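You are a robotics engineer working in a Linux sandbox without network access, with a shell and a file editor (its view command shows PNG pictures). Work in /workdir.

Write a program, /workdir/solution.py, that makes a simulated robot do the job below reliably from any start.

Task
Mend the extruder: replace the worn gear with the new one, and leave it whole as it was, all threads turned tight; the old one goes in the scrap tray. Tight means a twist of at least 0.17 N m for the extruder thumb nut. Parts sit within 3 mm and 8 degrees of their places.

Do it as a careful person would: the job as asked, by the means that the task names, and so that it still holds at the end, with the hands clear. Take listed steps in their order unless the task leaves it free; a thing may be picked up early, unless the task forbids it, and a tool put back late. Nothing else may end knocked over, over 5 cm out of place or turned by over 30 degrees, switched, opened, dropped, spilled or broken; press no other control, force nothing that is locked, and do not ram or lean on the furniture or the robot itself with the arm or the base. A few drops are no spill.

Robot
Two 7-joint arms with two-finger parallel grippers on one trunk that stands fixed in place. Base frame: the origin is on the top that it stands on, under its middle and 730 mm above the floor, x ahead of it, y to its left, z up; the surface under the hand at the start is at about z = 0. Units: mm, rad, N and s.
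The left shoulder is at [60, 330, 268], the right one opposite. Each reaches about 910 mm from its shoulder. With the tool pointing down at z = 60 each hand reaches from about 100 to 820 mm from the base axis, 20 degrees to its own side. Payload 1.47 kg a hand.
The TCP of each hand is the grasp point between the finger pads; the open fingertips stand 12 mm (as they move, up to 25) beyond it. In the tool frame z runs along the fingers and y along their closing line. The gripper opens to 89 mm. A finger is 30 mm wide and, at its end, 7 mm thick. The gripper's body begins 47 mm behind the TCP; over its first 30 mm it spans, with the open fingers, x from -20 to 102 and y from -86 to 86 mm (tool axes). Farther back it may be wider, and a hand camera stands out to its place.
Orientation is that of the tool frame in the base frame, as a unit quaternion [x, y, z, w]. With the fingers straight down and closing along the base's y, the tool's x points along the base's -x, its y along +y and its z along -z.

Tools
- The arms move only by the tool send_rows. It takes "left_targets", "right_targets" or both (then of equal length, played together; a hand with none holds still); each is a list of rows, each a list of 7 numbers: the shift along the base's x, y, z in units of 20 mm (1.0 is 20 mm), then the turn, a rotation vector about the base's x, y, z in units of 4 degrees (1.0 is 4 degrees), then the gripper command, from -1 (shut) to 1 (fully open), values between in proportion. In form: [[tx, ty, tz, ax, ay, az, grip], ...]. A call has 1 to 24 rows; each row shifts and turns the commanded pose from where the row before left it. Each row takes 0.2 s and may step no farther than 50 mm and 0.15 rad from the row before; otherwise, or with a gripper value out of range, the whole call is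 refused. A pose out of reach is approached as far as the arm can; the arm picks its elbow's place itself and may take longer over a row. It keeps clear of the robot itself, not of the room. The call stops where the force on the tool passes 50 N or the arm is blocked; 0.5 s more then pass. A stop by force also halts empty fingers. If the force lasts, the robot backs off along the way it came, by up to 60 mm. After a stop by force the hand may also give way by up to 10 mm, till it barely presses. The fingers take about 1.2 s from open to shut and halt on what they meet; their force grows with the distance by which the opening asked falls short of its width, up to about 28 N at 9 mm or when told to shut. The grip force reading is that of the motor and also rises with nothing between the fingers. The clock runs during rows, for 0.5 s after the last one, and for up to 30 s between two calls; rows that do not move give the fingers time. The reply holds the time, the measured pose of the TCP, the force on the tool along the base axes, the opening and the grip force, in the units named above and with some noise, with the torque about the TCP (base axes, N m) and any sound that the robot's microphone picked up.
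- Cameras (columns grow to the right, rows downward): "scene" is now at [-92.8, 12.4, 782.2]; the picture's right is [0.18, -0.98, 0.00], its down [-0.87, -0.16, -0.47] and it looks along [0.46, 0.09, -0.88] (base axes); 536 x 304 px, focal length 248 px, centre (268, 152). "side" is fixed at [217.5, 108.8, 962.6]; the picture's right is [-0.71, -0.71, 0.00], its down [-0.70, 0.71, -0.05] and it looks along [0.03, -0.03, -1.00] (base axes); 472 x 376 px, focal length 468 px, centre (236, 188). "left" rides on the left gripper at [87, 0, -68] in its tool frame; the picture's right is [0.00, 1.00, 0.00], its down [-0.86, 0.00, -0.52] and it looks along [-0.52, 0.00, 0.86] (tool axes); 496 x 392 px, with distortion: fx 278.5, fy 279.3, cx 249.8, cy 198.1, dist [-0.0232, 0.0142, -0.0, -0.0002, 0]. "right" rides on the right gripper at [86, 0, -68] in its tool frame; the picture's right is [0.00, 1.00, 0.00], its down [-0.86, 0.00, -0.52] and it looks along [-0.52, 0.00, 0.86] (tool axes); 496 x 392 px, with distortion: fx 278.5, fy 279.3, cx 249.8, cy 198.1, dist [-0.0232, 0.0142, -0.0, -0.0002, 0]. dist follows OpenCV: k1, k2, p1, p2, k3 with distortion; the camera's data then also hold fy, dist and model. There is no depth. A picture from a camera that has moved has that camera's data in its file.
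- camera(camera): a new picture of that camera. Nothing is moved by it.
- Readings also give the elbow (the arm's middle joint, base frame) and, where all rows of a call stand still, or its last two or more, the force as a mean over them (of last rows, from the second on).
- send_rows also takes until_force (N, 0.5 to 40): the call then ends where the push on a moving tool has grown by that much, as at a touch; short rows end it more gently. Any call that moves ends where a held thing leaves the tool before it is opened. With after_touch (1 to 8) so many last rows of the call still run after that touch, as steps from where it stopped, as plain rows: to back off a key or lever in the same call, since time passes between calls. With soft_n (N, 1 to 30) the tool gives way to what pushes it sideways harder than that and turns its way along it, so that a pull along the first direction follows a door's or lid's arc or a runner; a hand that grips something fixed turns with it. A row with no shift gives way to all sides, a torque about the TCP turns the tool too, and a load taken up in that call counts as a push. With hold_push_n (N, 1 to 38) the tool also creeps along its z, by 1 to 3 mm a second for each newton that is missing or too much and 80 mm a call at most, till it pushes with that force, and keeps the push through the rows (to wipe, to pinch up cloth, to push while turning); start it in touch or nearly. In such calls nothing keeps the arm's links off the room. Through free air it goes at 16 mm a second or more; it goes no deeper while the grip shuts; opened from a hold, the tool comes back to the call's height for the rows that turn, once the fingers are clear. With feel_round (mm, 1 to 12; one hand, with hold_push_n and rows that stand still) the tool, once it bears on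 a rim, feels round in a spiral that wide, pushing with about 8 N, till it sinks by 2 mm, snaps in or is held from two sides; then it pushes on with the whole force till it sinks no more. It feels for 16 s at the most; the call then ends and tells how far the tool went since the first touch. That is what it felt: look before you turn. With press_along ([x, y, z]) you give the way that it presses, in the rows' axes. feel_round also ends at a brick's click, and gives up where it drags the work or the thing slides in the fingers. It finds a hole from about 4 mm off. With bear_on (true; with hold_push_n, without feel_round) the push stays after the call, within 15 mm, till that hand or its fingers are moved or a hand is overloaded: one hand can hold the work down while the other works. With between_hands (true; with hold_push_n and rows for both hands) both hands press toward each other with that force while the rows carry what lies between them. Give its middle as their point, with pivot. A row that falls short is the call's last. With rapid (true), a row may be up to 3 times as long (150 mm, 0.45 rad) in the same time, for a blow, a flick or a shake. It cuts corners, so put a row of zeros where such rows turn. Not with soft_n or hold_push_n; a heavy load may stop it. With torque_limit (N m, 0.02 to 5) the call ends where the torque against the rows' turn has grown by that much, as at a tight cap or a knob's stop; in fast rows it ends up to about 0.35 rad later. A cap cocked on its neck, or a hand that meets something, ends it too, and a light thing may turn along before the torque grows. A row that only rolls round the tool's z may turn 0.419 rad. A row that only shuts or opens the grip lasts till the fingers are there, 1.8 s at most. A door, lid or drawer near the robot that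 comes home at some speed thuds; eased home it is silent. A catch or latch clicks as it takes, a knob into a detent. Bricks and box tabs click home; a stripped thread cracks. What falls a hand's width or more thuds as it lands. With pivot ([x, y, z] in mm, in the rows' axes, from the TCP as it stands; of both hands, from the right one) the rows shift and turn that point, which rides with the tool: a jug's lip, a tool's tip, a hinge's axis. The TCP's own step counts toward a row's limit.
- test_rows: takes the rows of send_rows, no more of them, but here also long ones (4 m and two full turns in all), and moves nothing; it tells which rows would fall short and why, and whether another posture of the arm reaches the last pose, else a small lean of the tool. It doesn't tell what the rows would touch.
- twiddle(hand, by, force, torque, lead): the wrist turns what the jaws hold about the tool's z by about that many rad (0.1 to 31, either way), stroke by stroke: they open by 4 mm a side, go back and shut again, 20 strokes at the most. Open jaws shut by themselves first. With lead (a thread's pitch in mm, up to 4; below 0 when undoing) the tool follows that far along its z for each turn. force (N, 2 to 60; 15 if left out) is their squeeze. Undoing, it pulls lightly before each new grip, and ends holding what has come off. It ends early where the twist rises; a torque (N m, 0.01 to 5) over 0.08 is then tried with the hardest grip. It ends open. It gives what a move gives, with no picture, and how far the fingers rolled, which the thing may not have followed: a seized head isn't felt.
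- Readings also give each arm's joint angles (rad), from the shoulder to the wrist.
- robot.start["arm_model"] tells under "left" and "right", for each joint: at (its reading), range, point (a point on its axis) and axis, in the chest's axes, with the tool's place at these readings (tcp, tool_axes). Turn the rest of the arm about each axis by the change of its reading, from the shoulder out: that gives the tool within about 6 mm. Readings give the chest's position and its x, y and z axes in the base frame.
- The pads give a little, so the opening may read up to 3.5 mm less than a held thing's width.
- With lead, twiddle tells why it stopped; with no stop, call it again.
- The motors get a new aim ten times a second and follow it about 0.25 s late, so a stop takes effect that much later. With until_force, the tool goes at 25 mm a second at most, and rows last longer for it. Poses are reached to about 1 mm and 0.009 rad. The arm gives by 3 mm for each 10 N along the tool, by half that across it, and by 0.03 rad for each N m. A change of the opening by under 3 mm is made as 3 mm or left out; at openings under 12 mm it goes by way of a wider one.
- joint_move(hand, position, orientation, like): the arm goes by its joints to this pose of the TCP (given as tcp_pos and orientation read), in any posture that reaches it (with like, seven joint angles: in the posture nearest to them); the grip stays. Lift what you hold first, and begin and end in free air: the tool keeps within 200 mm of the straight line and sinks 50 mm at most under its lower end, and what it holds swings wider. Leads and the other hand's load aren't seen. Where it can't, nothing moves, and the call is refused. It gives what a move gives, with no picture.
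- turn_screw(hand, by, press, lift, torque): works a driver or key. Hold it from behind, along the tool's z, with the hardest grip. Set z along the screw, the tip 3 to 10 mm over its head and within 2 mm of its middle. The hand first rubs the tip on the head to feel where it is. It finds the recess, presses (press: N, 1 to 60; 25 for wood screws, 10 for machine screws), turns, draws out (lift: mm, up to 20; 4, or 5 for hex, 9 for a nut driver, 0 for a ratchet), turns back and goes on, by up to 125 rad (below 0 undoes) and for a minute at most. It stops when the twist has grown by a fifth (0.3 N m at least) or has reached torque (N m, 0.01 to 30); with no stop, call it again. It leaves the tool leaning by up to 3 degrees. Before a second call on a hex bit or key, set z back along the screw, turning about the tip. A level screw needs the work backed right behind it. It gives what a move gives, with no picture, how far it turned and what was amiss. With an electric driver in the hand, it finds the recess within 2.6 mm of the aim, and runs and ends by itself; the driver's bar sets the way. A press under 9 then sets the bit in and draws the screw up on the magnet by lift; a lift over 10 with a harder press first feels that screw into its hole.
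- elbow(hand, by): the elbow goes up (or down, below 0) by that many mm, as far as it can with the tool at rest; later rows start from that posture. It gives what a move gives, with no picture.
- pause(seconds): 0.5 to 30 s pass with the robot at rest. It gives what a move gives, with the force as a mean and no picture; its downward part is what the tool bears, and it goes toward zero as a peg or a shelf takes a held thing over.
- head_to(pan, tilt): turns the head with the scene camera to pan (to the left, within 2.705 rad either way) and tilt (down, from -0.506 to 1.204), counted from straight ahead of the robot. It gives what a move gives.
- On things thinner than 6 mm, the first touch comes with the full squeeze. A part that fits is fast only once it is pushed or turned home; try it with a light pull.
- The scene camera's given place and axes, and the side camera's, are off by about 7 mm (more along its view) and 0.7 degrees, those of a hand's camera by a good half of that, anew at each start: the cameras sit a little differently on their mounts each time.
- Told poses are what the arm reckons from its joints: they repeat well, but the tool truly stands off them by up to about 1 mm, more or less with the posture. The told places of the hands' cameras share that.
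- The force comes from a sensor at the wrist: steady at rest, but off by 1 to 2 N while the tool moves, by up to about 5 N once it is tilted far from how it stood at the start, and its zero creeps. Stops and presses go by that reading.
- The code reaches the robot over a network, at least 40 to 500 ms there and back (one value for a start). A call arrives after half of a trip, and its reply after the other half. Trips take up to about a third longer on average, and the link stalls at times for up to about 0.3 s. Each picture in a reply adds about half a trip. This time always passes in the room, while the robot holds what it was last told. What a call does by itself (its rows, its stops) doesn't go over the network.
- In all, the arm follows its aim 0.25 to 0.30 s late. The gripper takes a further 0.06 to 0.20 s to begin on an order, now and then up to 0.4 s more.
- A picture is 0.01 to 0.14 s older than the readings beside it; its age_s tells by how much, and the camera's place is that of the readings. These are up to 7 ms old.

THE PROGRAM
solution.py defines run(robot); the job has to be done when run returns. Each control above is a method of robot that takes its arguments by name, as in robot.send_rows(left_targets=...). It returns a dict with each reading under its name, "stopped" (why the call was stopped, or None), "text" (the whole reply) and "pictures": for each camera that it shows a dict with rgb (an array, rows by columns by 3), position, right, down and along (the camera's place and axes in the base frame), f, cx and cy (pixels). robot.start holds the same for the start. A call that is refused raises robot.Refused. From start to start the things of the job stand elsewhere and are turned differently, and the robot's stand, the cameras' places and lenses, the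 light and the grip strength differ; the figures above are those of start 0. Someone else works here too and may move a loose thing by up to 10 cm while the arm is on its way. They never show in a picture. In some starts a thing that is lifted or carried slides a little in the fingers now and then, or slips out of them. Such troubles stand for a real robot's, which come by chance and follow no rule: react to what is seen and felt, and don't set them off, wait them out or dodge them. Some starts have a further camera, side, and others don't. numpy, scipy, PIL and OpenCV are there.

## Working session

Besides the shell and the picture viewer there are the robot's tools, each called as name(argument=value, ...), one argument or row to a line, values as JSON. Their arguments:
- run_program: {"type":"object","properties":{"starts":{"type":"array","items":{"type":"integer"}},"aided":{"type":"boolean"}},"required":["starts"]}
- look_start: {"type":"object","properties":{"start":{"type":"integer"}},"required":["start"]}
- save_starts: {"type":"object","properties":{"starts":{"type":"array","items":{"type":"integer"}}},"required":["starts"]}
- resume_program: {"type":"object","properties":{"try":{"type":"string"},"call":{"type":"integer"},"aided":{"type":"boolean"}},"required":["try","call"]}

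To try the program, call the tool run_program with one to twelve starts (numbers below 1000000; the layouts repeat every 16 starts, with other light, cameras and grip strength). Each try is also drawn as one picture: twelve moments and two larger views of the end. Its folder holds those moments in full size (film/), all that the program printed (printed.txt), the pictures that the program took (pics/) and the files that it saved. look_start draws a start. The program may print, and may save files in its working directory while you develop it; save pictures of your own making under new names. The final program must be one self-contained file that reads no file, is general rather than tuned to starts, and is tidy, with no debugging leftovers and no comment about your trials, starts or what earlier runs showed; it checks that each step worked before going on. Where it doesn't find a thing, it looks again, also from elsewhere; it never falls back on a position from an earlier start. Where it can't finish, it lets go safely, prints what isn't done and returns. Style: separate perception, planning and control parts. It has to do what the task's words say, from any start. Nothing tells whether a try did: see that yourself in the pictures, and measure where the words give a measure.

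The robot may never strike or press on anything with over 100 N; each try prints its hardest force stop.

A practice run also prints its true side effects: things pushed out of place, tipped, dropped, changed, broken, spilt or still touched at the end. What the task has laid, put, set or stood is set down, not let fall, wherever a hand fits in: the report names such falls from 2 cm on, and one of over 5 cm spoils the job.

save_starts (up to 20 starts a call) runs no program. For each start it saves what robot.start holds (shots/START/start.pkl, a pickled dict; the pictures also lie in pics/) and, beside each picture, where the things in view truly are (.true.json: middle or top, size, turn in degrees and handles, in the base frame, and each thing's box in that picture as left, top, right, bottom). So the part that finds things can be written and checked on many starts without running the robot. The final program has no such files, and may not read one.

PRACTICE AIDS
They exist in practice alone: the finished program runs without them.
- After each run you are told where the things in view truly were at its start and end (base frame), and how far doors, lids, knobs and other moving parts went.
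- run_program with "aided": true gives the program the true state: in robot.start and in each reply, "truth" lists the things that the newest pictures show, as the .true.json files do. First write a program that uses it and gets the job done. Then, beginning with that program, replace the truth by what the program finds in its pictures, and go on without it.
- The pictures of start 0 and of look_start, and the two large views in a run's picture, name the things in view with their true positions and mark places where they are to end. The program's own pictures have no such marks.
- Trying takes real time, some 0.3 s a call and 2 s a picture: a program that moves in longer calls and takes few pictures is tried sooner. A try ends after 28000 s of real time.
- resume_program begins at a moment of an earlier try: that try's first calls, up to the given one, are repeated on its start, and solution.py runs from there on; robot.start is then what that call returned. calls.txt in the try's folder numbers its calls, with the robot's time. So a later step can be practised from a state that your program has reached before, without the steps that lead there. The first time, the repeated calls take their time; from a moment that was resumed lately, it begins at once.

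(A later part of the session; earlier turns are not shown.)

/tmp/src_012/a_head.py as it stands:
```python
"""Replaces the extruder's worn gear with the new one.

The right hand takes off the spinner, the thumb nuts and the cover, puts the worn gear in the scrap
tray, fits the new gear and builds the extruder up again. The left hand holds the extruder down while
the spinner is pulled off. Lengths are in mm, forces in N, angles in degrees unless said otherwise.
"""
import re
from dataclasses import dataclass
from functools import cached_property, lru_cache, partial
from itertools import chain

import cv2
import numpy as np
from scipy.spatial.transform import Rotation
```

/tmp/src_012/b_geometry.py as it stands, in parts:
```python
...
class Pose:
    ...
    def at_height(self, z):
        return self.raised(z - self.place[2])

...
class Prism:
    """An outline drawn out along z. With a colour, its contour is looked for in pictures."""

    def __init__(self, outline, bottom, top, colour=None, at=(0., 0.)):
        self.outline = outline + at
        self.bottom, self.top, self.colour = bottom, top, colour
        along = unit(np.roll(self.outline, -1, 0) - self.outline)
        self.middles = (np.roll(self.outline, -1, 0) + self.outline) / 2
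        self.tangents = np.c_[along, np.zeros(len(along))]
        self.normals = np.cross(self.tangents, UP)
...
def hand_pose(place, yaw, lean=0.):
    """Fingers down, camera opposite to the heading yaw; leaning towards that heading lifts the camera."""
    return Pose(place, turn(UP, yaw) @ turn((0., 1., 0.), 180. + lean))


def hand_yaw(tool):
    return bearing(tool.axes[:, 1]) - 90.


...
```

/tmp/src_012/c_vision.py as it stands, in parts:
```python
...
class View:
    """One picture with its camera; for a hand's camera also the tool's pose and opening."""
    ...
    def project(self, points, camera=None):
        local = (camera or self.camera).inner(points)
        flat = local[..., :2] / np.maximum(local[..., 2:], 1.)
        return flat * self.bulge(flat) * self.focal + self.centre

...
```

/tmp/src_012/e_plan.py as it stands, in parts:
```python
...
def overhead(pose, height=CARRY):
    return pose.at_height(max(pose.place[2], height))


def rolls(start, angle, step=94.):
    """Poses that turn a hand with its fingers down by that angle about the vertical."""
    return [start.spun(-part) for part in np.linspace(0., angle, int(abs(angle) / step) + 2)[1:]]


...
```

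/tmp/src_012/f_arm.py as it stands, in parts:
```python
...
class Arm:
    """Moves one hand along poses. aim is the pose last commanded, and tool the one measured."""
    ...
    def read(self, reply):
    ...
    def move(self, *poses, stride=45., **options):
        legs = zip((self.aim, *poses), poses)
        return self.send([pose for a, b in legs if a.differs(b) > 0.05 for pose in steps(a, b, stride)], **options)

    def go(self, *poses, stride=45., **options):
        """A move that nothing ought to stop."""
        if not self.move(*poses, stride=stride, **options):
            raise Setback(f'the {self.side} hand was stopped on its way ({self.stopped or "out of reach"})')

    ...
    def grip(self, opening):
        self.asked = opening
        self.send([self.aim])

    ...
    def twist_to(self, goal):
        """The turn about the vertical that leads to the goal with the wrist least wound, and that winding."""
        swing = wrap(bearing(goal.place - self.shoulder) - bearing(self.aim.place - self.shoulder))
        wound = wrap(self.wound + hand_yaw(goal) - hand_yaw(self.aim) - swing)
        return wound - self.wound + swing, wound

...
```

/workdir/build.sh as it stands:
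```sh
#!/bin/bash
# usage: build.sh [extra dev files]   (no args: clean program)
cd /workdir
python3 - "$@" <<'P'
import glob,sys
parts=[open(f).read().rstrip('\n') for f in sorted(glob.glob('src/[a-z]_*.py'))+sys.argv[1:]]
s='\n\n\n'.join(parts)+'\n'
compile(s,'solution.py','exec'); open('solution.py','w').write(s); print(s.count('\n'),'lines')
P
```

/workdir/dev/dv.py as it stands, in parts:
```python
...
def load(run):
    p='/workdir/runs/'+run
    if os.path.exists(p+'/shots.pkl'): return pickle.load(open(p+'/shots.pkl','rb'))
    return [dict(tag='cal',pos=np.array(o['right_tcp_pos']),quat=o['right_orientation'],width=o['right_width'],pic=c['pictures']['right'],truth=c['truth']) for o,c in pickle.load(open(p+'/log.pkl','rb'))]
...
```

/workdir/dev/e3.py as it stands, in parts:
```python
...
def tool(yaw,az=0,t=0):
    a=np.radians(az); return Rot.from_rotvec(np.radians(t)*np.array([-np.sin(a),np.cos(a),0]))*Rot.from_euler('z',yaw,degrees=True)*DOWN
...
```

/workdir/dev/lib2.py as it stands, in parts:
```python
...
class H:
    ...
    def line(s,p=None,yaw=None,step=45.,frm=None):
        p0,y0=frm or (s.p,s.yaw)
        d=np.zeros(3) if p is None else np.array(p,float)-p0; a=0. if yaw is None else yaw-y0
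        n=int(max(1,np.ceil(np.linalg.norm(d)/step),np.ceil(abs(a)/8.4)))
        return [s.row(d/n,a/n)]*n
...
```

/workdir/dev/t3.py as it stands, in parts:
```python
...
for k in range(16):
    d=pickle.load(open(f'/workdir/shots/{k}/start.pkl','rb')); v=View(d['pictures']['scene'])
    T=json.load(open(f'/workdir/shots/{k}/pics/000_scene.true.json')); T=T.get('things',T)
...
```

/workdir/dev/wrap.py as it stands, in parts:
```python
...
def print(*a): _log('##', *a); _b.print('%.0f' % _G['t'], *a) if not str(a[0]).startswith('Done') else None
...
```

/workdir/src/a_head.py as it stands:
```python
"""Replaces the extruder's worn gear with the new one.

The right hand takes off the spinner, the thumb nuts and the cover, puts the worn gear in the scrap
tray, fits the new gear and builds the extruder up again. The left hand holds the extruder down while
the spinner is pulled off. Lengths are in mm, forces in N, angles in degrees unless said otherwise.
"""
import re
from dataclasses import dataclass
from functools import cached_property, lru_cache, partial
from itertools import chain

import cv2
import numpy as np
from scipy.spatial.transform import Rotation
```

```bash
cd /workdir; awk '$1>=329 && $1<=338' runs/012_start23/log.txt | cut -c1-480; sed -n '325,335p' runs/012_start23/calls.txt | cut -c1-300; python3 - <<'P'
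import pickle,numpy as np
s=pickle.load(open('shots/0/start.pkl','rb'))
np.set_printoptions(suppress=True,precision=3,linewidth=200)
m=s['arm_model']['right']
for k,v in m.items(): print(k,np.array(v))
P
```

```text
 329  406.1 > r 20 [ 0.1 0.8 -48.5] r0 {'until': 4.0} = [278.9 126.6 135.2] y-91 l0.5 q17 F [ 0. -0.2 -0.5] T0.00 w17.7 right hand out of reach, approached as far as the arm can: row 3 (row 3: joint 1 at its end (1 is at the shoulder); short by 4.0 mm and 0.0 rad)
 329  406.1 height 40.9 off [ 2. -0.2]
 330  414.5 > r 3 [0. 0. 0.] r0 {'hold_': 8.0, 'feel_': 4.0} = [276.7 126.4 127.4] y-92 l0.7 q17 F [ 0.7 0.1 -0.2] T0.00 w17.7 right hand out of reach, approached as far as the arm can: row 3 (row 3: joint 1 at its end (1 is at the shoulder); short by 0.0 mm and 0.0 rad) | the right tool went since the first touch: [-0.5, -0.7, -6.4]
 331  415.9 > r 15 [ 0. 0. -36.6] r0 {'until': 4.0} = [277.5 126.5 120.2] y-92 l1.2 q17 F [-2.5 -1.3 0.3] T0.00 w17.7 right hand out of reach, approached as far as the arm can: row 4 (row 4: joint 1 at its end (1 is at the shoulder); short by 4.0 mm and 0.0 rad)
 331  415.9 height 25.9 off [0.8 0.1]
 331  415.9 ## Setback: the new gear does not go down on its seat.
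 332  417.1 > r 3 [ 0. 0. 29.8] r0  = [278.6 126.4 150.2] y-92 l1.1 q16 F [-0.5 0. -0.6] T-0.01 w17.7 
 332  417.1 * offer new gear held rise 0.00 TRUE [278. 127. 124.] y-39 t1
 333  417.1 ? right hand would fall short: row 3, 4, 7 (row 3: joint 1 at its end (1 is at the shoulder); short by 2.0 mm and 1.571 rad; another posture of the arm reaches the last pos
 334  417.1 ? right hand would fall short: row 7 (row 7: joint 1 at its end (1 is at the shoulder); short by 51.0 mm and 0.017 rad; another posture of the arm reaches the last pose)
 335  417.1 ? right hand would fall short: row 6 (row 6: joint 1 at its end (1 is at the shoulder); short by 57.0 mm and 0.0 rad; another posture of the arm reaches the last pose)
 335  417.1 ## Setback: the right hand finds no clear way to its goal.
 335  417.1 * offer new gear held rise 0.00 TRUE [278. 127. 124.] y-39 t1
 336  417.1 ? right hand would fall short: row 3, 4, 7 (row 3: joint 1 at its end (1 is at the shoulder); short by 2.0 mm and 1.571 rad; another posture of the arm reaches the last pos
 337  417.1 ? right hand would fall short: row 7 (row 7: joint 1 at its end (1 is at the shoulder); short by 51.0 mm and 0.017 rad; another posture of the arm reaches the last pose)
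 338  417.1 ? right hand would fall short: row 6 (row 6: joint 1 at its end (1 is at the shoulder); short by 57.0 mm and 0.0 rad; another posture of the arm reaches the last pose)
 338  417.1 ## Setback: the right hand finds no clear way to its goal.
 338  417.1 * offer new gear held rise 0.00 TRUE [278. 127. 124.] y-39 t1
325 402.6 s camera
326 403.5 s send_rows
327 403.6 s camera
328 404.9 s send_rows
329 406.1 s send_rows
330 414.5 s send_rows
331 415.9 s send_rows
332 417.1 s send_rows
333 417.1 s test_rows
334 417.2 s test_rows
335 417.3 s test_rows
at [ 0.619 -0.181  0.068  2.028  0.013  1.294 -2.458]
range [[-3.054  3.054]
 [-2.025  2.059]
 [-3.054  3.054]
 [-0.052  3.159]
 [-3.054  3.054]
 [-1.658  3.107]
 [-3.054  3.054]]
point [[  60.  -330.     0. ]
 [  60.  -330.     0. ]
 [  17.1 -360.5  288.3]
 [  57.  -327.7  297.7]
 [ 328.5 -105.8  278.5]
 [ 328.5 -105.8  278.5]
 [ 387.4  -57.9  181.5]]
axis [[ 0.     0.     1.   ]
 [-0.58   0.815  0.   ]
 [-0.146 -0.104  0.984]
 [-0.633  0.774 -0.012]
 [ 0.746  0.607 -0.274]
 [-0.631  0.776  0.   ]
 [-0.     0.    -1.   ]]
slides [False False False False False False False]
tcp [387.4 -57.8  31.7]
tool_axes [[-1.     0.001  0.   ]
 [ 0.001  1.     0.   ]
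 [-0.     0.    -1.   ]]
```

View /workdir/runs/012_start21/film/11_400s.png

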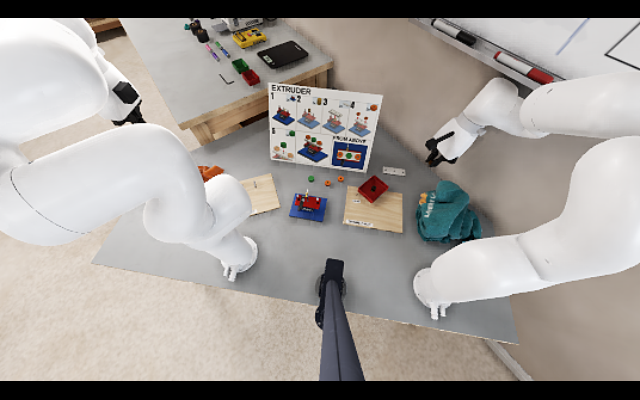

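View /workdir/runs/012_start23/film/11_429s.png

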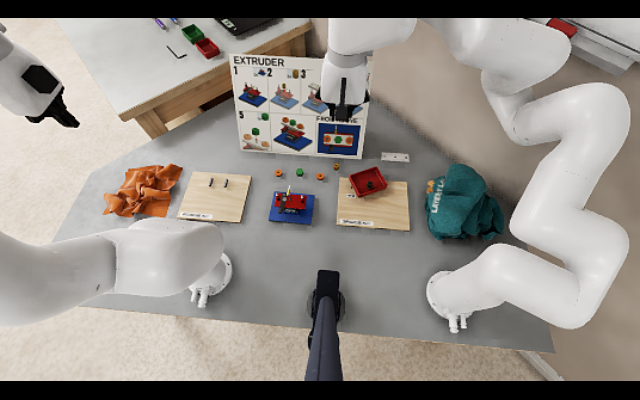

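```bash
cd /workdir; ls shots; cat > dev/t_wall.py <<'P'
import pickle,numpy as np,cv2,sys
exec(open('src/a_head.py').read()+open('src/b_geometry.py').read()+open('src/c_vision.py').read())
G=np.stack(np.broadcast_arrays(np.arange(900.,-100.,-4)[:,None],np.arange(600.,-700.,-4),0.),-1)
T=[]
for k in range(16):
    s=pickle.load(open(f'shots/{k}/start.pkl','rb')); v=View(s['pictures']['scene'])
    im=cv2.remap(v.image,*[v.project(G)[...,i].astype(np.float32) for i in (0,1)],cv2.INTER_LINEAR).clip(0,255).astype(np.uint8)
    for x in range(0,900,200): cv2.line(im,(0,(900-x)//4),(400,(900-x)//4),(255,255,0),1)
    for y in range(-600,600,200): cv2.line(im,((600-y)//4,0),((600-y)//4,300),(255,255,0) if y else (255,0,0),1)
    cv2.putText(im,str(k),(5,20),0,.7,(255,0,0),2); T.append(im)
cv2.imwrite('m.png',np.vstack([np.hstack(T[i:i+4]) for i in range(0,16,4)])[...,::-1])
P
python3 dev/t_wall.py
```

```text
0
1
10
11
12
13
14
15
2
3
4
5
6
7
8
9
```

View /workdir/m.png

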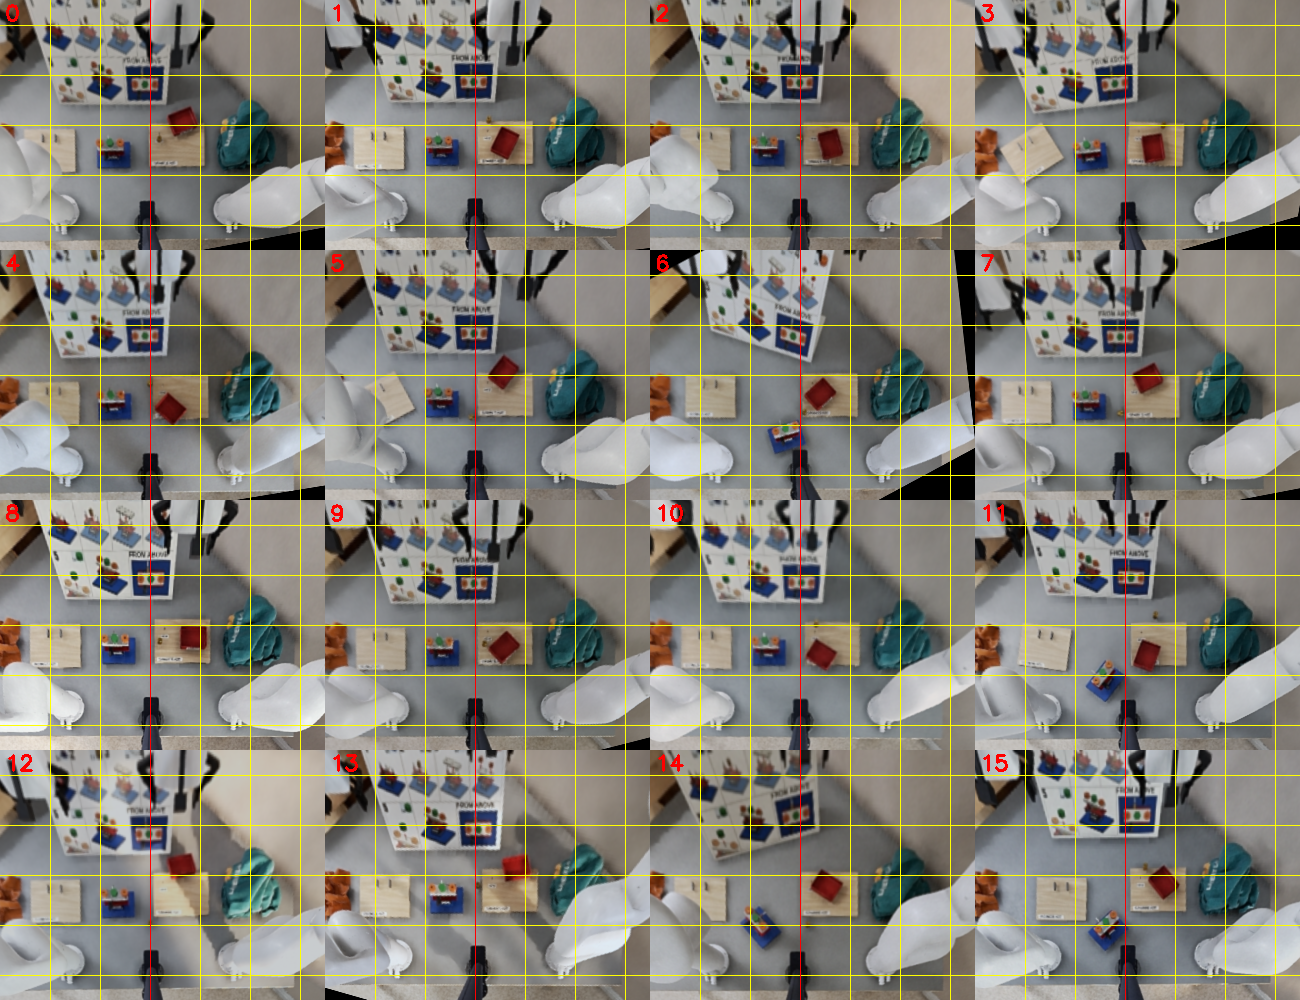

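```bash
cd /workdir; cat > dev/x_posture.py <<'P'
def run(robot):
    np.set_printoptions(suppress=True, precision=0, linewidth=200)
    hand, left = Arm(robot, 'right'), Arm(robot, 'left')
    last = {}
    old = hand.read
    def read(r): old(r); last.update(r)
    hand.read = read
    def show(tag): print(tag, 't%.0f' % last['time'], hand.tool.place, 'y%.0f' % hand_yaw(hand.tool), np.degrees(last['right_joint angles']), np.array(last['right_elbow']), hand.stopped[:60], 'OOR' * ('out of reach' in hand.text))
    left.go(overhead(left.aim, 320.)); left.move(hand_pose((300, 600, 330), -90.))
    def to(p, yaw, lean=0.):
        goal = hand_pose(p, yaw, lean); tw = hand.twist_to(goal)[0]
        turning = hand_pose(p, hand_yaw(hand.aim))
        hand.move(turning, *rolls(turning, tw), goal); show('go')
    hand.grip(30.); show('start')
    to((381, -105, 170), -150); to((251, 12, 150), 96); to((275, -33, 260), 120); to((157, 22, 150), 120); to((157, 22, 150), -60)
    to((154, 33, 150), -94); to((154, 33, 70), -94); to((154, 33, 150), -94); to((189, -25, 150), -90, 68.)
    hand.move(hand.aim.at_height(70.)); show('down'); hand.move(hand.aim.at_height(150.)); show('up')
    to((190, 36, 260), -90); to((190, -14, 150), -90); to((190, -14, 150), 60); to((168, -52, 260), 60); to((190, -14, 150), 60); to((190, -14, 150), -120)
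    to((277, 127, 170), -91)
    to((340, -100, 330), -91)
    r = robot.elbow(hand='right', by=150.); hand.read(r); hand.aim = hand.tool; show('elbow'); print(r['text'][-200:])
    like = list(robot.start['right_joint angles']); like[6] = last['right_joint angles'][6]
    try:
        r = robot.joint_move(hand='right', position=list(last['right_tcp_pos']), orientation=list(last['right_orientation']), like=like)
        hand.read(r); hand.aim = hand.tool; show('joint_move'); print(r['text'])
    except robot.Refused as e: print('refused', e)
    to((277, 127, 170), -91); to((340, -100, 330), -91)
P
./build.sh dev/x_posture.py
```

```text
1733 lines
```

run_program(
  starts=[23],
)

```text
start 23: the program ran to its end; ended at 48 s after 25 calls; force stops 0; side effects: none; picture: runs/013_start23/film.png
truly, at the start (base frame, mm): extruder motor middle [279.0, 127.0, 50.0], turned -90.0 degrees; new gear middle [253.0, 4.0, 8.0], turned -175.0 degrees; extruder cover middle [279.0, 127.0, 84.0], turned -90.0 degrees; extruder thumb nut middle [279.0, 163.0, 94.0], turned -90.0 degrees; extruder thumb nut middle [279.0, 91.0, 94.0], turned -90.0 degrees; shaft spinner middle [279.0, 127.0, 98.0], turned -90.0 degrees; scrap top [384.0, -104.0, 13.0], turned 116.0 degrees; scrap tray middle [384.0, -104.0, 20.0], turned 116.0 degrees; spares kit board middle [318.0, -123.0, 9.0], turned -90.0 degrees; extruder leaflet middle [579.0, 127.0, 133.0], turned -90.0 degrees; fixings kit board middle [298.0, 378.0, 10.0], turned -90.0 degrees; teal t-shirt middle [317.0, -378.0, 42.0], its own corners (two of the hem, then the upper outer ends) [[222.0, -388.0, 2.0], [338.0, -365.0, 1.0], [222.0, -452.0, 10.0], [240.0, -314.0, 3.0]], the middle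 of its top edge [401.0, -430.0, 10.0], 11% lying open
truly, at the end (base frame, mm): extruder motor middle [279.0, 127.0, 50.0], turned -90.0 degrees; new gear middle [253.0, 4.0, 8.0], turned -175.0 degrees; extruder cover middle [279.0, 127.0, 84.0], turned -90.0 degrees; extruder thumb nut middle [279.0, 163.0, 94.0], turned -90.0 degrees; extruder thumb nut middle [279.0, 91.0, 94.0], turned -90.0 degrees; shaft spinner middle [279.0, 127.0, 98.0], turned -90.0 degrees; scrap top [384.0, -104.0, 13.0], turned 116.0 degrees; scrap tray middle [384.0, -104.0, 20.0], turned 116.0 degrees; spares kit board middle [318.0, -123.0, 9.0], turned -90.0 degrees; orange cloth middle [299.0, 609.0, 13.0], its own corners [[205.0, 715.0, 1.0], [213.0, 515.0, 1.0], [399.0, 520.0, 1.0], [372.0, 700.0, 8.0]], 40% lying open; fixings kit board middle [298.0, 378.0, 10.0], turned -90.0 degrees; teal t-shirt middle [317.0, -378.0, 42.0], its own corners (two of the hem, then the upper outer ends) [[222.0, -388.0, 2.0], [338.0, -365.0, 1.0], [222.0, -452.0, 10.0], [240.0, -314.0, 3.0]], the middle of its top edge [401.0, -430.0, 10.0], 11% lying open; extruder leaflet middle [579.0, 127.0, 133.0], turned -90.0 degrees
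3.  24. 143.   7.  49. -16.] [  31. -332.  564.]  
go t24 [189. -25. 150.] y-90 [ 103.  -79. -116.  170. -140.    7.   26.] [ 169. -605.  300.]  
down t25 [189. -25.  70.] y-90 [ 106.  -89. -136.  161. -156.    8.   22.] [ 177. -601.  233.]  
up t26 [189. -25. 150.] y-90 [ 103.  -79. -116.  170. -139.    7.   26.] [ 172. -604.  303.]  
go t28 [190.  36. 261.] y-90 [137. -34. -55. 127. -28.  75.   5.] [ 190. -391.  528.]  
go t30 [190. -14. 150.] y-90 [131. -37. -60. 147. -38.  59.   8.] [ 197. -420.  516.]  
go t32 [190. -14. 150.] y60 [ 149.  -66.  -69.  144.  -59.   83. -125.] [ 308. -423.  403.]  
go t33 [167. -52. 260.] y60 [ 144.  -67.  -48.  139.  -44.   96. -125.] [ 292. -447.  414.]  
go t34 [189. -15. 149.] y60 [ 149.  -66.  -69.  144.  -59.   82. -125.] [ 307. -423.  405.]  
go t36 [190. -14. 150.] y-120 [125. -32. -56. 148. -32.  57.  33.] [ 171. -412.  532.]  
go t38 [277. 127. 170.] y-91 [175. -50. -92. 111. -52.  75.  11.] [ 289. -298.  456.]  
go t40 [323. -64. 305.] y-90 [133. -57. -55. 121. -45.  97.  -3.] [ 246. -470.  453.] stopped in row 7 (right hand): the arm was blocked (forearm  
elbow t42 [324. -61. 303.] y-90 [ 73. -22. -23. 125.  -9.  76. -36.] [  61. -399.  558.]  OOR
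20 N
chest position: [0.1, -0.1, 268.0]
chest axes: [[1.0, 0.0, 0.0], [0.0, 1.0, 0.0], [0.0, 0.0, 1.0]]
head pan, tilt: [0.101, 1.093]
hardest press of base, trunk or arm so far: 115 N
stops so far: 1
joint_move t44 [324. -61. 303.] y-90 [ 47. -20.  -1. 125.  -1.  75. -44.] [  26. -369.  561.]  
time: 43.5
left_tcp_pos: [323.3, 483.6, 335.6]
left_orientation: [0.469, 0.883, -0.001, 0.002]
left_wrist_force: [-0.1, 0.0, -0.2]
left_ft_torque: [0.01, -0.01, 0.0]
left_width: 88.9
left_grip_force: 0.0
left_joint angles: [1.93, -1.796, -0.346, 2.039, -0.997, 2.735, -3.065]
left_elbow: [181.0, 600.9, 251.1]
right_tcp_pos: [324.5, -60.7, 302.7]
right_orientation: [0.706, 0.708, 0.004, 0.0]
right_wrist_force: [0.1, -0.2, -0.7]
right_ft_torque: [0.02, 0.01, 0.01]
right_width: 29.6
right_grip_force: 0.1
right_joint angles: [0.826, -0.351, -0.026, 2.18, -0.009, 1.306, -0.77]
right_elbow: [25.9, -369.1, 561.0]
chest position: [0.1, -0.1, 268.0]
chest axes: [[1.0, 0.0, 0.0], [0.0, 1.0, 0.0], [0.0, 0.0, 1.0]]
head pan, tilt: [0.101, 1.093]
hardest press of base, trunk or arm so far: 115 N
stops so far: 1
go t46 [276. 127. 170.] y-91 [ 55.  10.  10. 114.  -2.  55. -23.] [ 112. -240.  547.]  
go t48 [ 340. -101.  330.] y-91 [ 45. -23.  -5. 123.  -2.  80. -48.] [  16. -380.  558.]
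```

```bash
cd /workdir; head -12 runs/013_start23/printed.txt; cat runs/013_start23/calls.txt | tail -8; grep -h -o 'hardest press[^|]*' runs/012_*/log.txt | sort | uniq -c; for r in runs/012_* runs/010_*; do echo $r $(grep -c 'leant on' $r/log.txt); done | tr '\n' ' '
```

```text
start t4 [389. -39. 289.] y0 [  38.   -8.    3.  115.    1.   72. -139.] [  69. -319.  565.]  
go t7 [ 381. -105.  170.] y-150 [ 21. -11.  14. 138.   3.  52.   3.] [  51. -320.  565.]  
go t9 [251.  12. 150.] y-264 [ 19. -11.  41. 140.  10.  49. 137.] [  31. -304.  563.]  
go t11 [275. -33. 260.] y-240 [ 23. -24.  27. 132.  11.  69. 104.] [ -20. -338.  555.]  
go t13 [158.  22. 150.] y-240 [ 31. -19.  43. 145.  16.  50. 122.] [  -8. -329.  558.]  
go t15 [158.  22. 150.] y-60 [ 56. -15.  18. 145.   6.  49. -51.] [  32. -342.  564.]  
go t16 [155.  33. 150.] y-94 [ 52. -13.  23. 143.   7.  49. -16.] [  33. -331.  564.]  
go t17 [154.  33.  70.] y-94 [ 50.  -1.  25. 148.   1.  33. -12.] [  70. -283.  562.]  
go t19 [154.  32. 150.] y-94 [ 51. -13.  24. 143.   7.  49. -16.] [  31. -332.  564.]  
go t24 [189. -25. 150.] y-90 [ 103.  -79. -116.  170. -140.    7.   26.] [ 169. -605.  300.]  
down t25 [189. -25.  70.] y-90 [ 106.  -89. -136.  161. -156.    8.   22.] [ 177. -601.  233.]  
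up t26 [189. -25. 150.] y-90 [ 103.  -79. -116.  170. -139.    7.   26.] [ 172. -604.  303.]  
18 34.3 s send_rows
19 36.5 s send_rows
20 38.5 s send_rows
21 40.5 s send_rows
22 42.3 s elbow
23 43.5 s joint_move
24 45.5 s send_rows
25 47.7 s send_rows
     12 hardest press of base, trunk or arm so far: 44 N 
      4 hardest press of base, trunk or arm so far: 45 N 
runs/012_start17 0 runs/012_start19 0 runs/012_start20 0 runs/012_start21 15 runs/012_start23 0 runs/012_start24 0 runs/012_start25 0 runs/012_start26 0 runs/012_start27 0 runs/012_start29 0 runs/012_start30 0 runs/012_start31 0 runs/010_start0 0 runs/010_start12 2 runs/010_start2 0 runs/010_start6 0 
```

View /workdir/runs/013_start23/film.png

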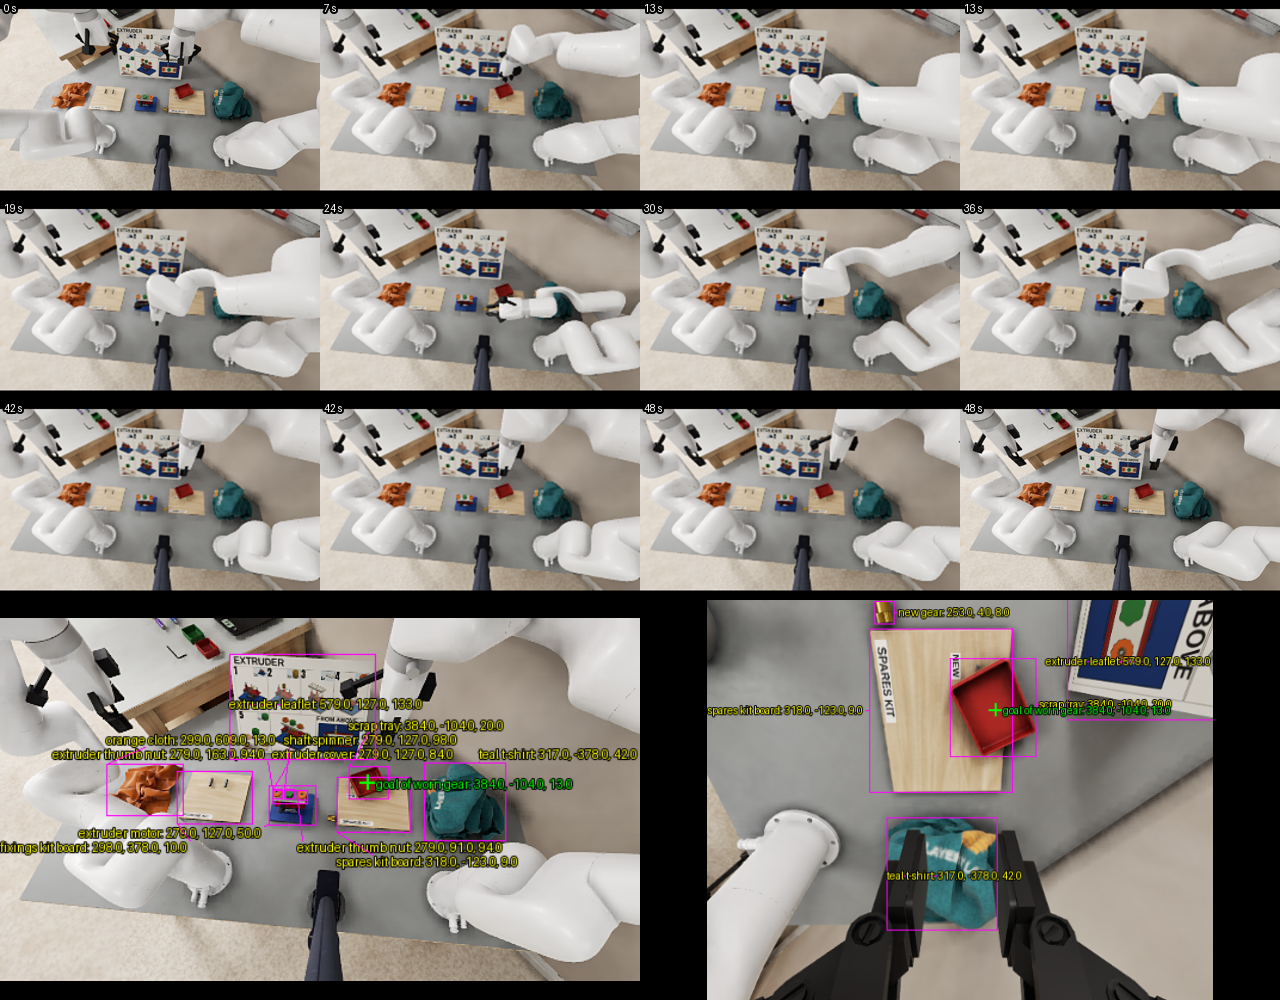

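```bash
cd /workdir; grep 'leant on' runs/010_start12/log.txt | cut -c1-330; grep -h 'travel r.* l[1-9]' runs/01[012]*/log.txt | cut -c1-100; echo; grep 'travel l' runs/012*/log.txt | grep -v ' l0 ' | cut -c10-110; cat dev/mock.py | head -120
```

```text
 649  469.9 > r 2 [ 0.3 0.1 -4. ] r0 {'until': 4.0} = [ 491.2 -270.5 27.2] y-120 l0.3 q-25 F [ 0.1 -0.6 -0.2] T-0.01 w46.0 the right forearm leant on something, up to 34 N | hardest press of base, trunk or arm so far: 34 N
 650  471.4 > r 1 [0. 0. 0.] r0  = [ 491.2 -268.9 27.4] y-120 l0.4 q-25 F [ 0.8 -0.4 2.2] T-0.01 w34.1 the right forearm leant on something, up to 34 N | hardest press of base, trunk or arm so far: 34 N
 281  400.4 travel r [415.4 19. 31. ] y-180 l68 cost 25 of 141
 277  356.1 travel r [190.1 -25.7 28.9] y-90 l68 cost 37 of 142

start17/log.txt:  55   71.2 travel l [278.7 186.9 33.5] y-180 l50 cost -12 of 30
start19/log.txt:  54   63.7 travel l [273.3 201.3 33.6] y-175 l50 cost -12 of 30
start20/log.txt:  56   64.5 travel l [280.6 196.9 33.6] y-179 l50 cost -12 of 30
start21/log.txt:  53   61.7 travel l [279. 187.2 33.6] y-180 l50 cost -12 of 30
start23/log.txt:  54   56.5 travel l [279. 187.3 33.5] y-181 l50 cost -12 of 30
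start24/log.txt:  53   65.0 travel l [279. 186.9 33.6] y-180 l50 cost -12 of 30
start25/log.txt:  55   64.5 travel l [278.4 187.4 33.5] y-180 l50 cost -12 of 30
start26/log.txt:  53   64.2 travel l [277.7 187.8 33.6] y-180 l50 cost -12 of 30
start27/log.txt:  63   61.7 travel l [246.6 98.7 33.4] y-218 l50 cost -2 of 30
start29/log.txt:  54   61.0 travel l [278.4 187. 33.6] y-180 l50 cost -12 of 30
start29/log.txt:  90  111.0 travel l [273.9 188.8 33.6] y-180 l50 cost -12 of 32
start30/log.txt:  60   85.4 travel l [233.8 183.3 33.6] y-229 l50 cost -7 of 30
import sys,os,pickle,builtins
os.makedirs('/tmp/mock',exist_ok=True); os.chdir('/tmp/mock')
exec(compile(open('/workdir/solution.py').read(),'solution.py','exec'))
OPT=dict(a.split('=') for a in sys.argv[1:]); ST=pickle.load(open('/workdir/shots/0/start.pkl','rb'))
COL=dict(green=(40,150,60),orange=(230,110,25),white=(235,235,235),brass=(190,150,50),dark=(45,42,40),red=(150,22,18),blue=(25,70,150))
class Refused(Exception): pass
class Mock:
    Refused=Refused
    def __init__(s):
        s.sc=Scene(); c=s.sc; c.extruder=upright(eval(OPT.get('ext','(279,127,0)')),float(OPT.get('psi',-90))); c.tray=upright((402,-144,20),-90)
        c.new.state,c.new.pose=LOOSE,upright((335,-52,19))
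        if 'lying' in OPT: c.new.pose=Pose((335,-2.5,9),turn(UP,90)@turn((0,1,0),90))
        s.t={h:Pose(ST[h+'_tcp_pos'],Rotation.from_quat(ST[h+'_orientation']).as_matrix()) for h in('left','right')}
        s.w=dict(left=89.,right=89.); s.q={h:ST[h+'_joint angles'][-1] for h in s.t}; s.held=None; s.time=0; s.F=np.zeros(3); s.T=0; s.stuck=float(OPT.get('pull',9)); s.fast=True; s.lifts=0
        p=ST['pictures']['right']; s.mount=s.t['right'].inverse()@Pose(p['position'],np.array([p[k] for k in('right','down','along')]).T)
        s.start=dict(ST); s.start['pictures']=dict(scene=s.camera('scene')['pictures']['scene'],right=p)
    def camera(s,camera):
        p=dict(ST['pictures'][camera]); c=s.sc; tool=s.t['right']
        if camera=='right':
            m=tool@s.mount; p.update(position=m.place,right=m.axes[:,0],down=m.axes[:,1],along=m.axes[:,2])
        v=View(p); H,W=p['rgb'].shape[:2]; im=np.full((H*2,W*2,3),150,np.uint8); faces=[]
        def add(pc,pose,col,layer):
            o=pc.outline; n=len(o); lo,hi=pose.outer(np.c_[o,np.full(n,pc.bottom)]),pose.outer(np.c_[o,np.full(n,pc.top)])
            if v.camera.inner(np.r_[lo,hi])[:,2].min()>8: faces.append((layer,-np.linalg.norm(pose.outer(pc.middle)-v.camera.place),lo,hi,col))
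        add(Prism(rectangle(170,220),0,9),upright((318,-123,0)),(205,175,135),0); add(TRAY.body,c.tray,COL['red'],1); add(FOOT,c.extruder,(15,45,100),2); add(BASE,c.extruder,COL['blue'],3)
        for i,pc in enumerate(EXTRUDER[1:]): add(pc,c.extruder,COL.get(pc.colour,(170,170,175) if i>5 else (25,25,25)),5 if i==0 else 4 if i<3 else 6)
        for q in c.parts:
            pose=c.pose_of(q,tool); L=7 if q in(c.new,c.worn) else 8 if q is c.cover else 9; L+=5*(q.state==HELD)
            for pc in q.shape.pieces:
                if isinstance(pc,Prism): add(pc,pose,COL[pc.colour],L)
                elif (pose.inner(v.camera.place)[2]-pc.z)*pc.side>0: add(pc.ring,pose,(10,10,10),L+.5)
        if camera=='right':
            for pc in finger_pieces(round(s.w['right'])): add(pc,tool,(50,50,52),20)
        for _,_,lo,hi,col in sorted(faces,key=lambda f:f[:2]):
            a,b=[np.int32((v.project(x)*2+.5).clip(-9e3,9e3)*16) for x in(lo,hi)]
            for poly in [a,b]+[np.array([a[i-1],a[i],b[i],b[i-1]]) for i in range(len(a))]: cv2.fillPoly(im,[poly],col,cv2.LINE_8,4)
        p['rgb']=cv2.resize(im,(W,H),interpolation=cv2.INTER_AREA); return dict(pictures={camera:p},text='')
    def test_rows(s,**k): return dict(text='every row is in reach')
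    def floor(s,p): return 13 if abs(s.sc.tray.inner(p)[:2]).max()<40 else 9 if abs(p[0]-318)<85 and abs(p[1]+123)<110 else 0
    def release(s,drop=False):
        q,c=s.held,s.sc; s.held=None
        if q.state!=HELD: return
        p=s.t['right']@q.pose; q.state=LOOSE
        if not drop and apart(p.place,c.extruder.outer(q.seat.place))<3: q.state,q.rise=SEATED,q.rest; return
        if drop: p=Pose(p.place+[25,-70,0],turn(UP,33)@turn((0,1,0),float(OPT.get('fall',0))))
        p=upright(p.place,p.yaw) if p.tilt<40 else p if p.tilt>170 else Pose(p.place,turn(UP,bearing(p.axes[:,2]))@turn((0,1,0),90))
        q.pose=p.raised(s.floor(p.place)-lowest(q,p))
    def send_rows(s,left_targets=None,right_targets=None,**k):
        h='left' if left_targets else 'right'; stop=None; text=''; c=s.sc; assert len(left_targets or right_targets)<=24
        for r in left_targets or right_targets:
            r=np.array(r); d,a=r[:3]*20,r[3:6]*4; old=s.t[h]; s.time+=.2; ask=(r[6]+1)*44.5
            assert np.linalg.norm(d)<=50 and (np.linalg.norm(a)<=8.59 or np.linalg.norm(a)<=24 and np.linalg.norm(d)<.2 and np.linalg.norm(np.cross(a,old.axes[:,2]))<.02),r
            t=s.t[h]=Pose(old.place+d,Rotation.from_rotvec(a,degrees=True).as_matrix()@old.axes); sh=[60,330 if h=='left' else -330,0]
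            s.q[h]+=np.radians(a[2]-wrap(bearing(t.place-sh)-bearing(old.place-sh)))*(1 if h=='left' else -1); assert abs(s.q[h])<3.06
            if h=='left':
                s.w[h]=ask
                if 'until_force' in k and t.outer(hand_points(0))[:,2].min()<12: stop='touch'; break
                continue
            if ask>5 and s.held: s.release()
            if ask<5 and s.w[h]>5 and not s.held:
                for q in c.parts:
                    l=t.inner(c.pose_of(q).place)
                    if abs(l[0])<15 and abs(l[1])<7 and 12<l[2]<30: s.held=q; s.rel=t.inverse()@c.pose_of(q)
                if s.held and s.held.state==LOOSE: s.held.state,s.held.pose=HELD,s.rel
            q=s.held; s.w[h]=q.shape.width if q else ask; s.F[2]=s.T=0
            if not q: continue
            p=t@s.rel; seat=c.extruder@q.seat; up=p.place[2]-seat.place[2]
            if q.state==SEATED:
                if q.shape is NUT:
                    q.rise=min(q.rise+a[2]/360,6); s.T=max(-q.rise*360*.065,0)
                    if s.T>k.get('torque_limit',9): q.rise=-.002; stop='the torque grew'; break
                need=99 if q.shape is NUT and q.rise<6 else s.stuck*s.fast if q is c.spinner else 0
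                s.F[2]=-3.3*(up-q.rise)
                if -s.F[2]>need+.1: q.state,q.pose=HELD,s.rel; s.F[2]=0; s.fast&=q is not c.spinner
                elif s.F[2]>k.get('until_force',99):
                    if q is c.spinner and s.F[2]>22: q.rise=0; s.fast=True; text='heard: snap\n'
                    s.t[h]=t.raised(q.rise-up); s.F[2]=0; stop='touch'; break
            else:
                if str(int(old.place[2]<140<=t.place[2])*(s.lifts+1)) in OPT.get('drop','').split(','): s.lifts+=1; s.release(True); s.w[h]=0; stop='the held thing left the tool'; break
                s.lifts+=old.place[2]<140<=t.place[2]
                on=apart(p.place,seat.place)<2.5 and d[2]<0; gap=up-q.rest if on else lowest(q,p)-s.floor(p.place)
                if gap<0 and d[2]<0:
                    assert 'until_force' in k; s.t[h]=t.raised(-gap); stop='touch'
                    if on: q.state,q.rise=SEATED,q.rest
                    break
        o=dict(stopped=stop,time=s.time,text=text+("the commanded pose now lies on the row's line, as far along as the tool got" if stop=='touch' else '')); s.time+=.7
        for h,t in s.t.items(): o.update({h+'_tcp_pos':t.place.round(1),h+'_orientation':Rotation.from_matrix(t.axes).as_quat(),h+'_width':s.w[h],h+'_wrist_force':s.F.copy() if h=='right' else np.array([0,0,8*max(12-t.outer(hand_points(0))[:,2].min(),0)]),h+'_ft_torque':[0,0,s.T],h+'_joint angles':[0]*6+[s.q[h]]})
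        return o
m=Mock(); run(m); builtins.print([(p.name,p.state,round(p.rise,2)) for p in m.sc.parts],m.time)
```

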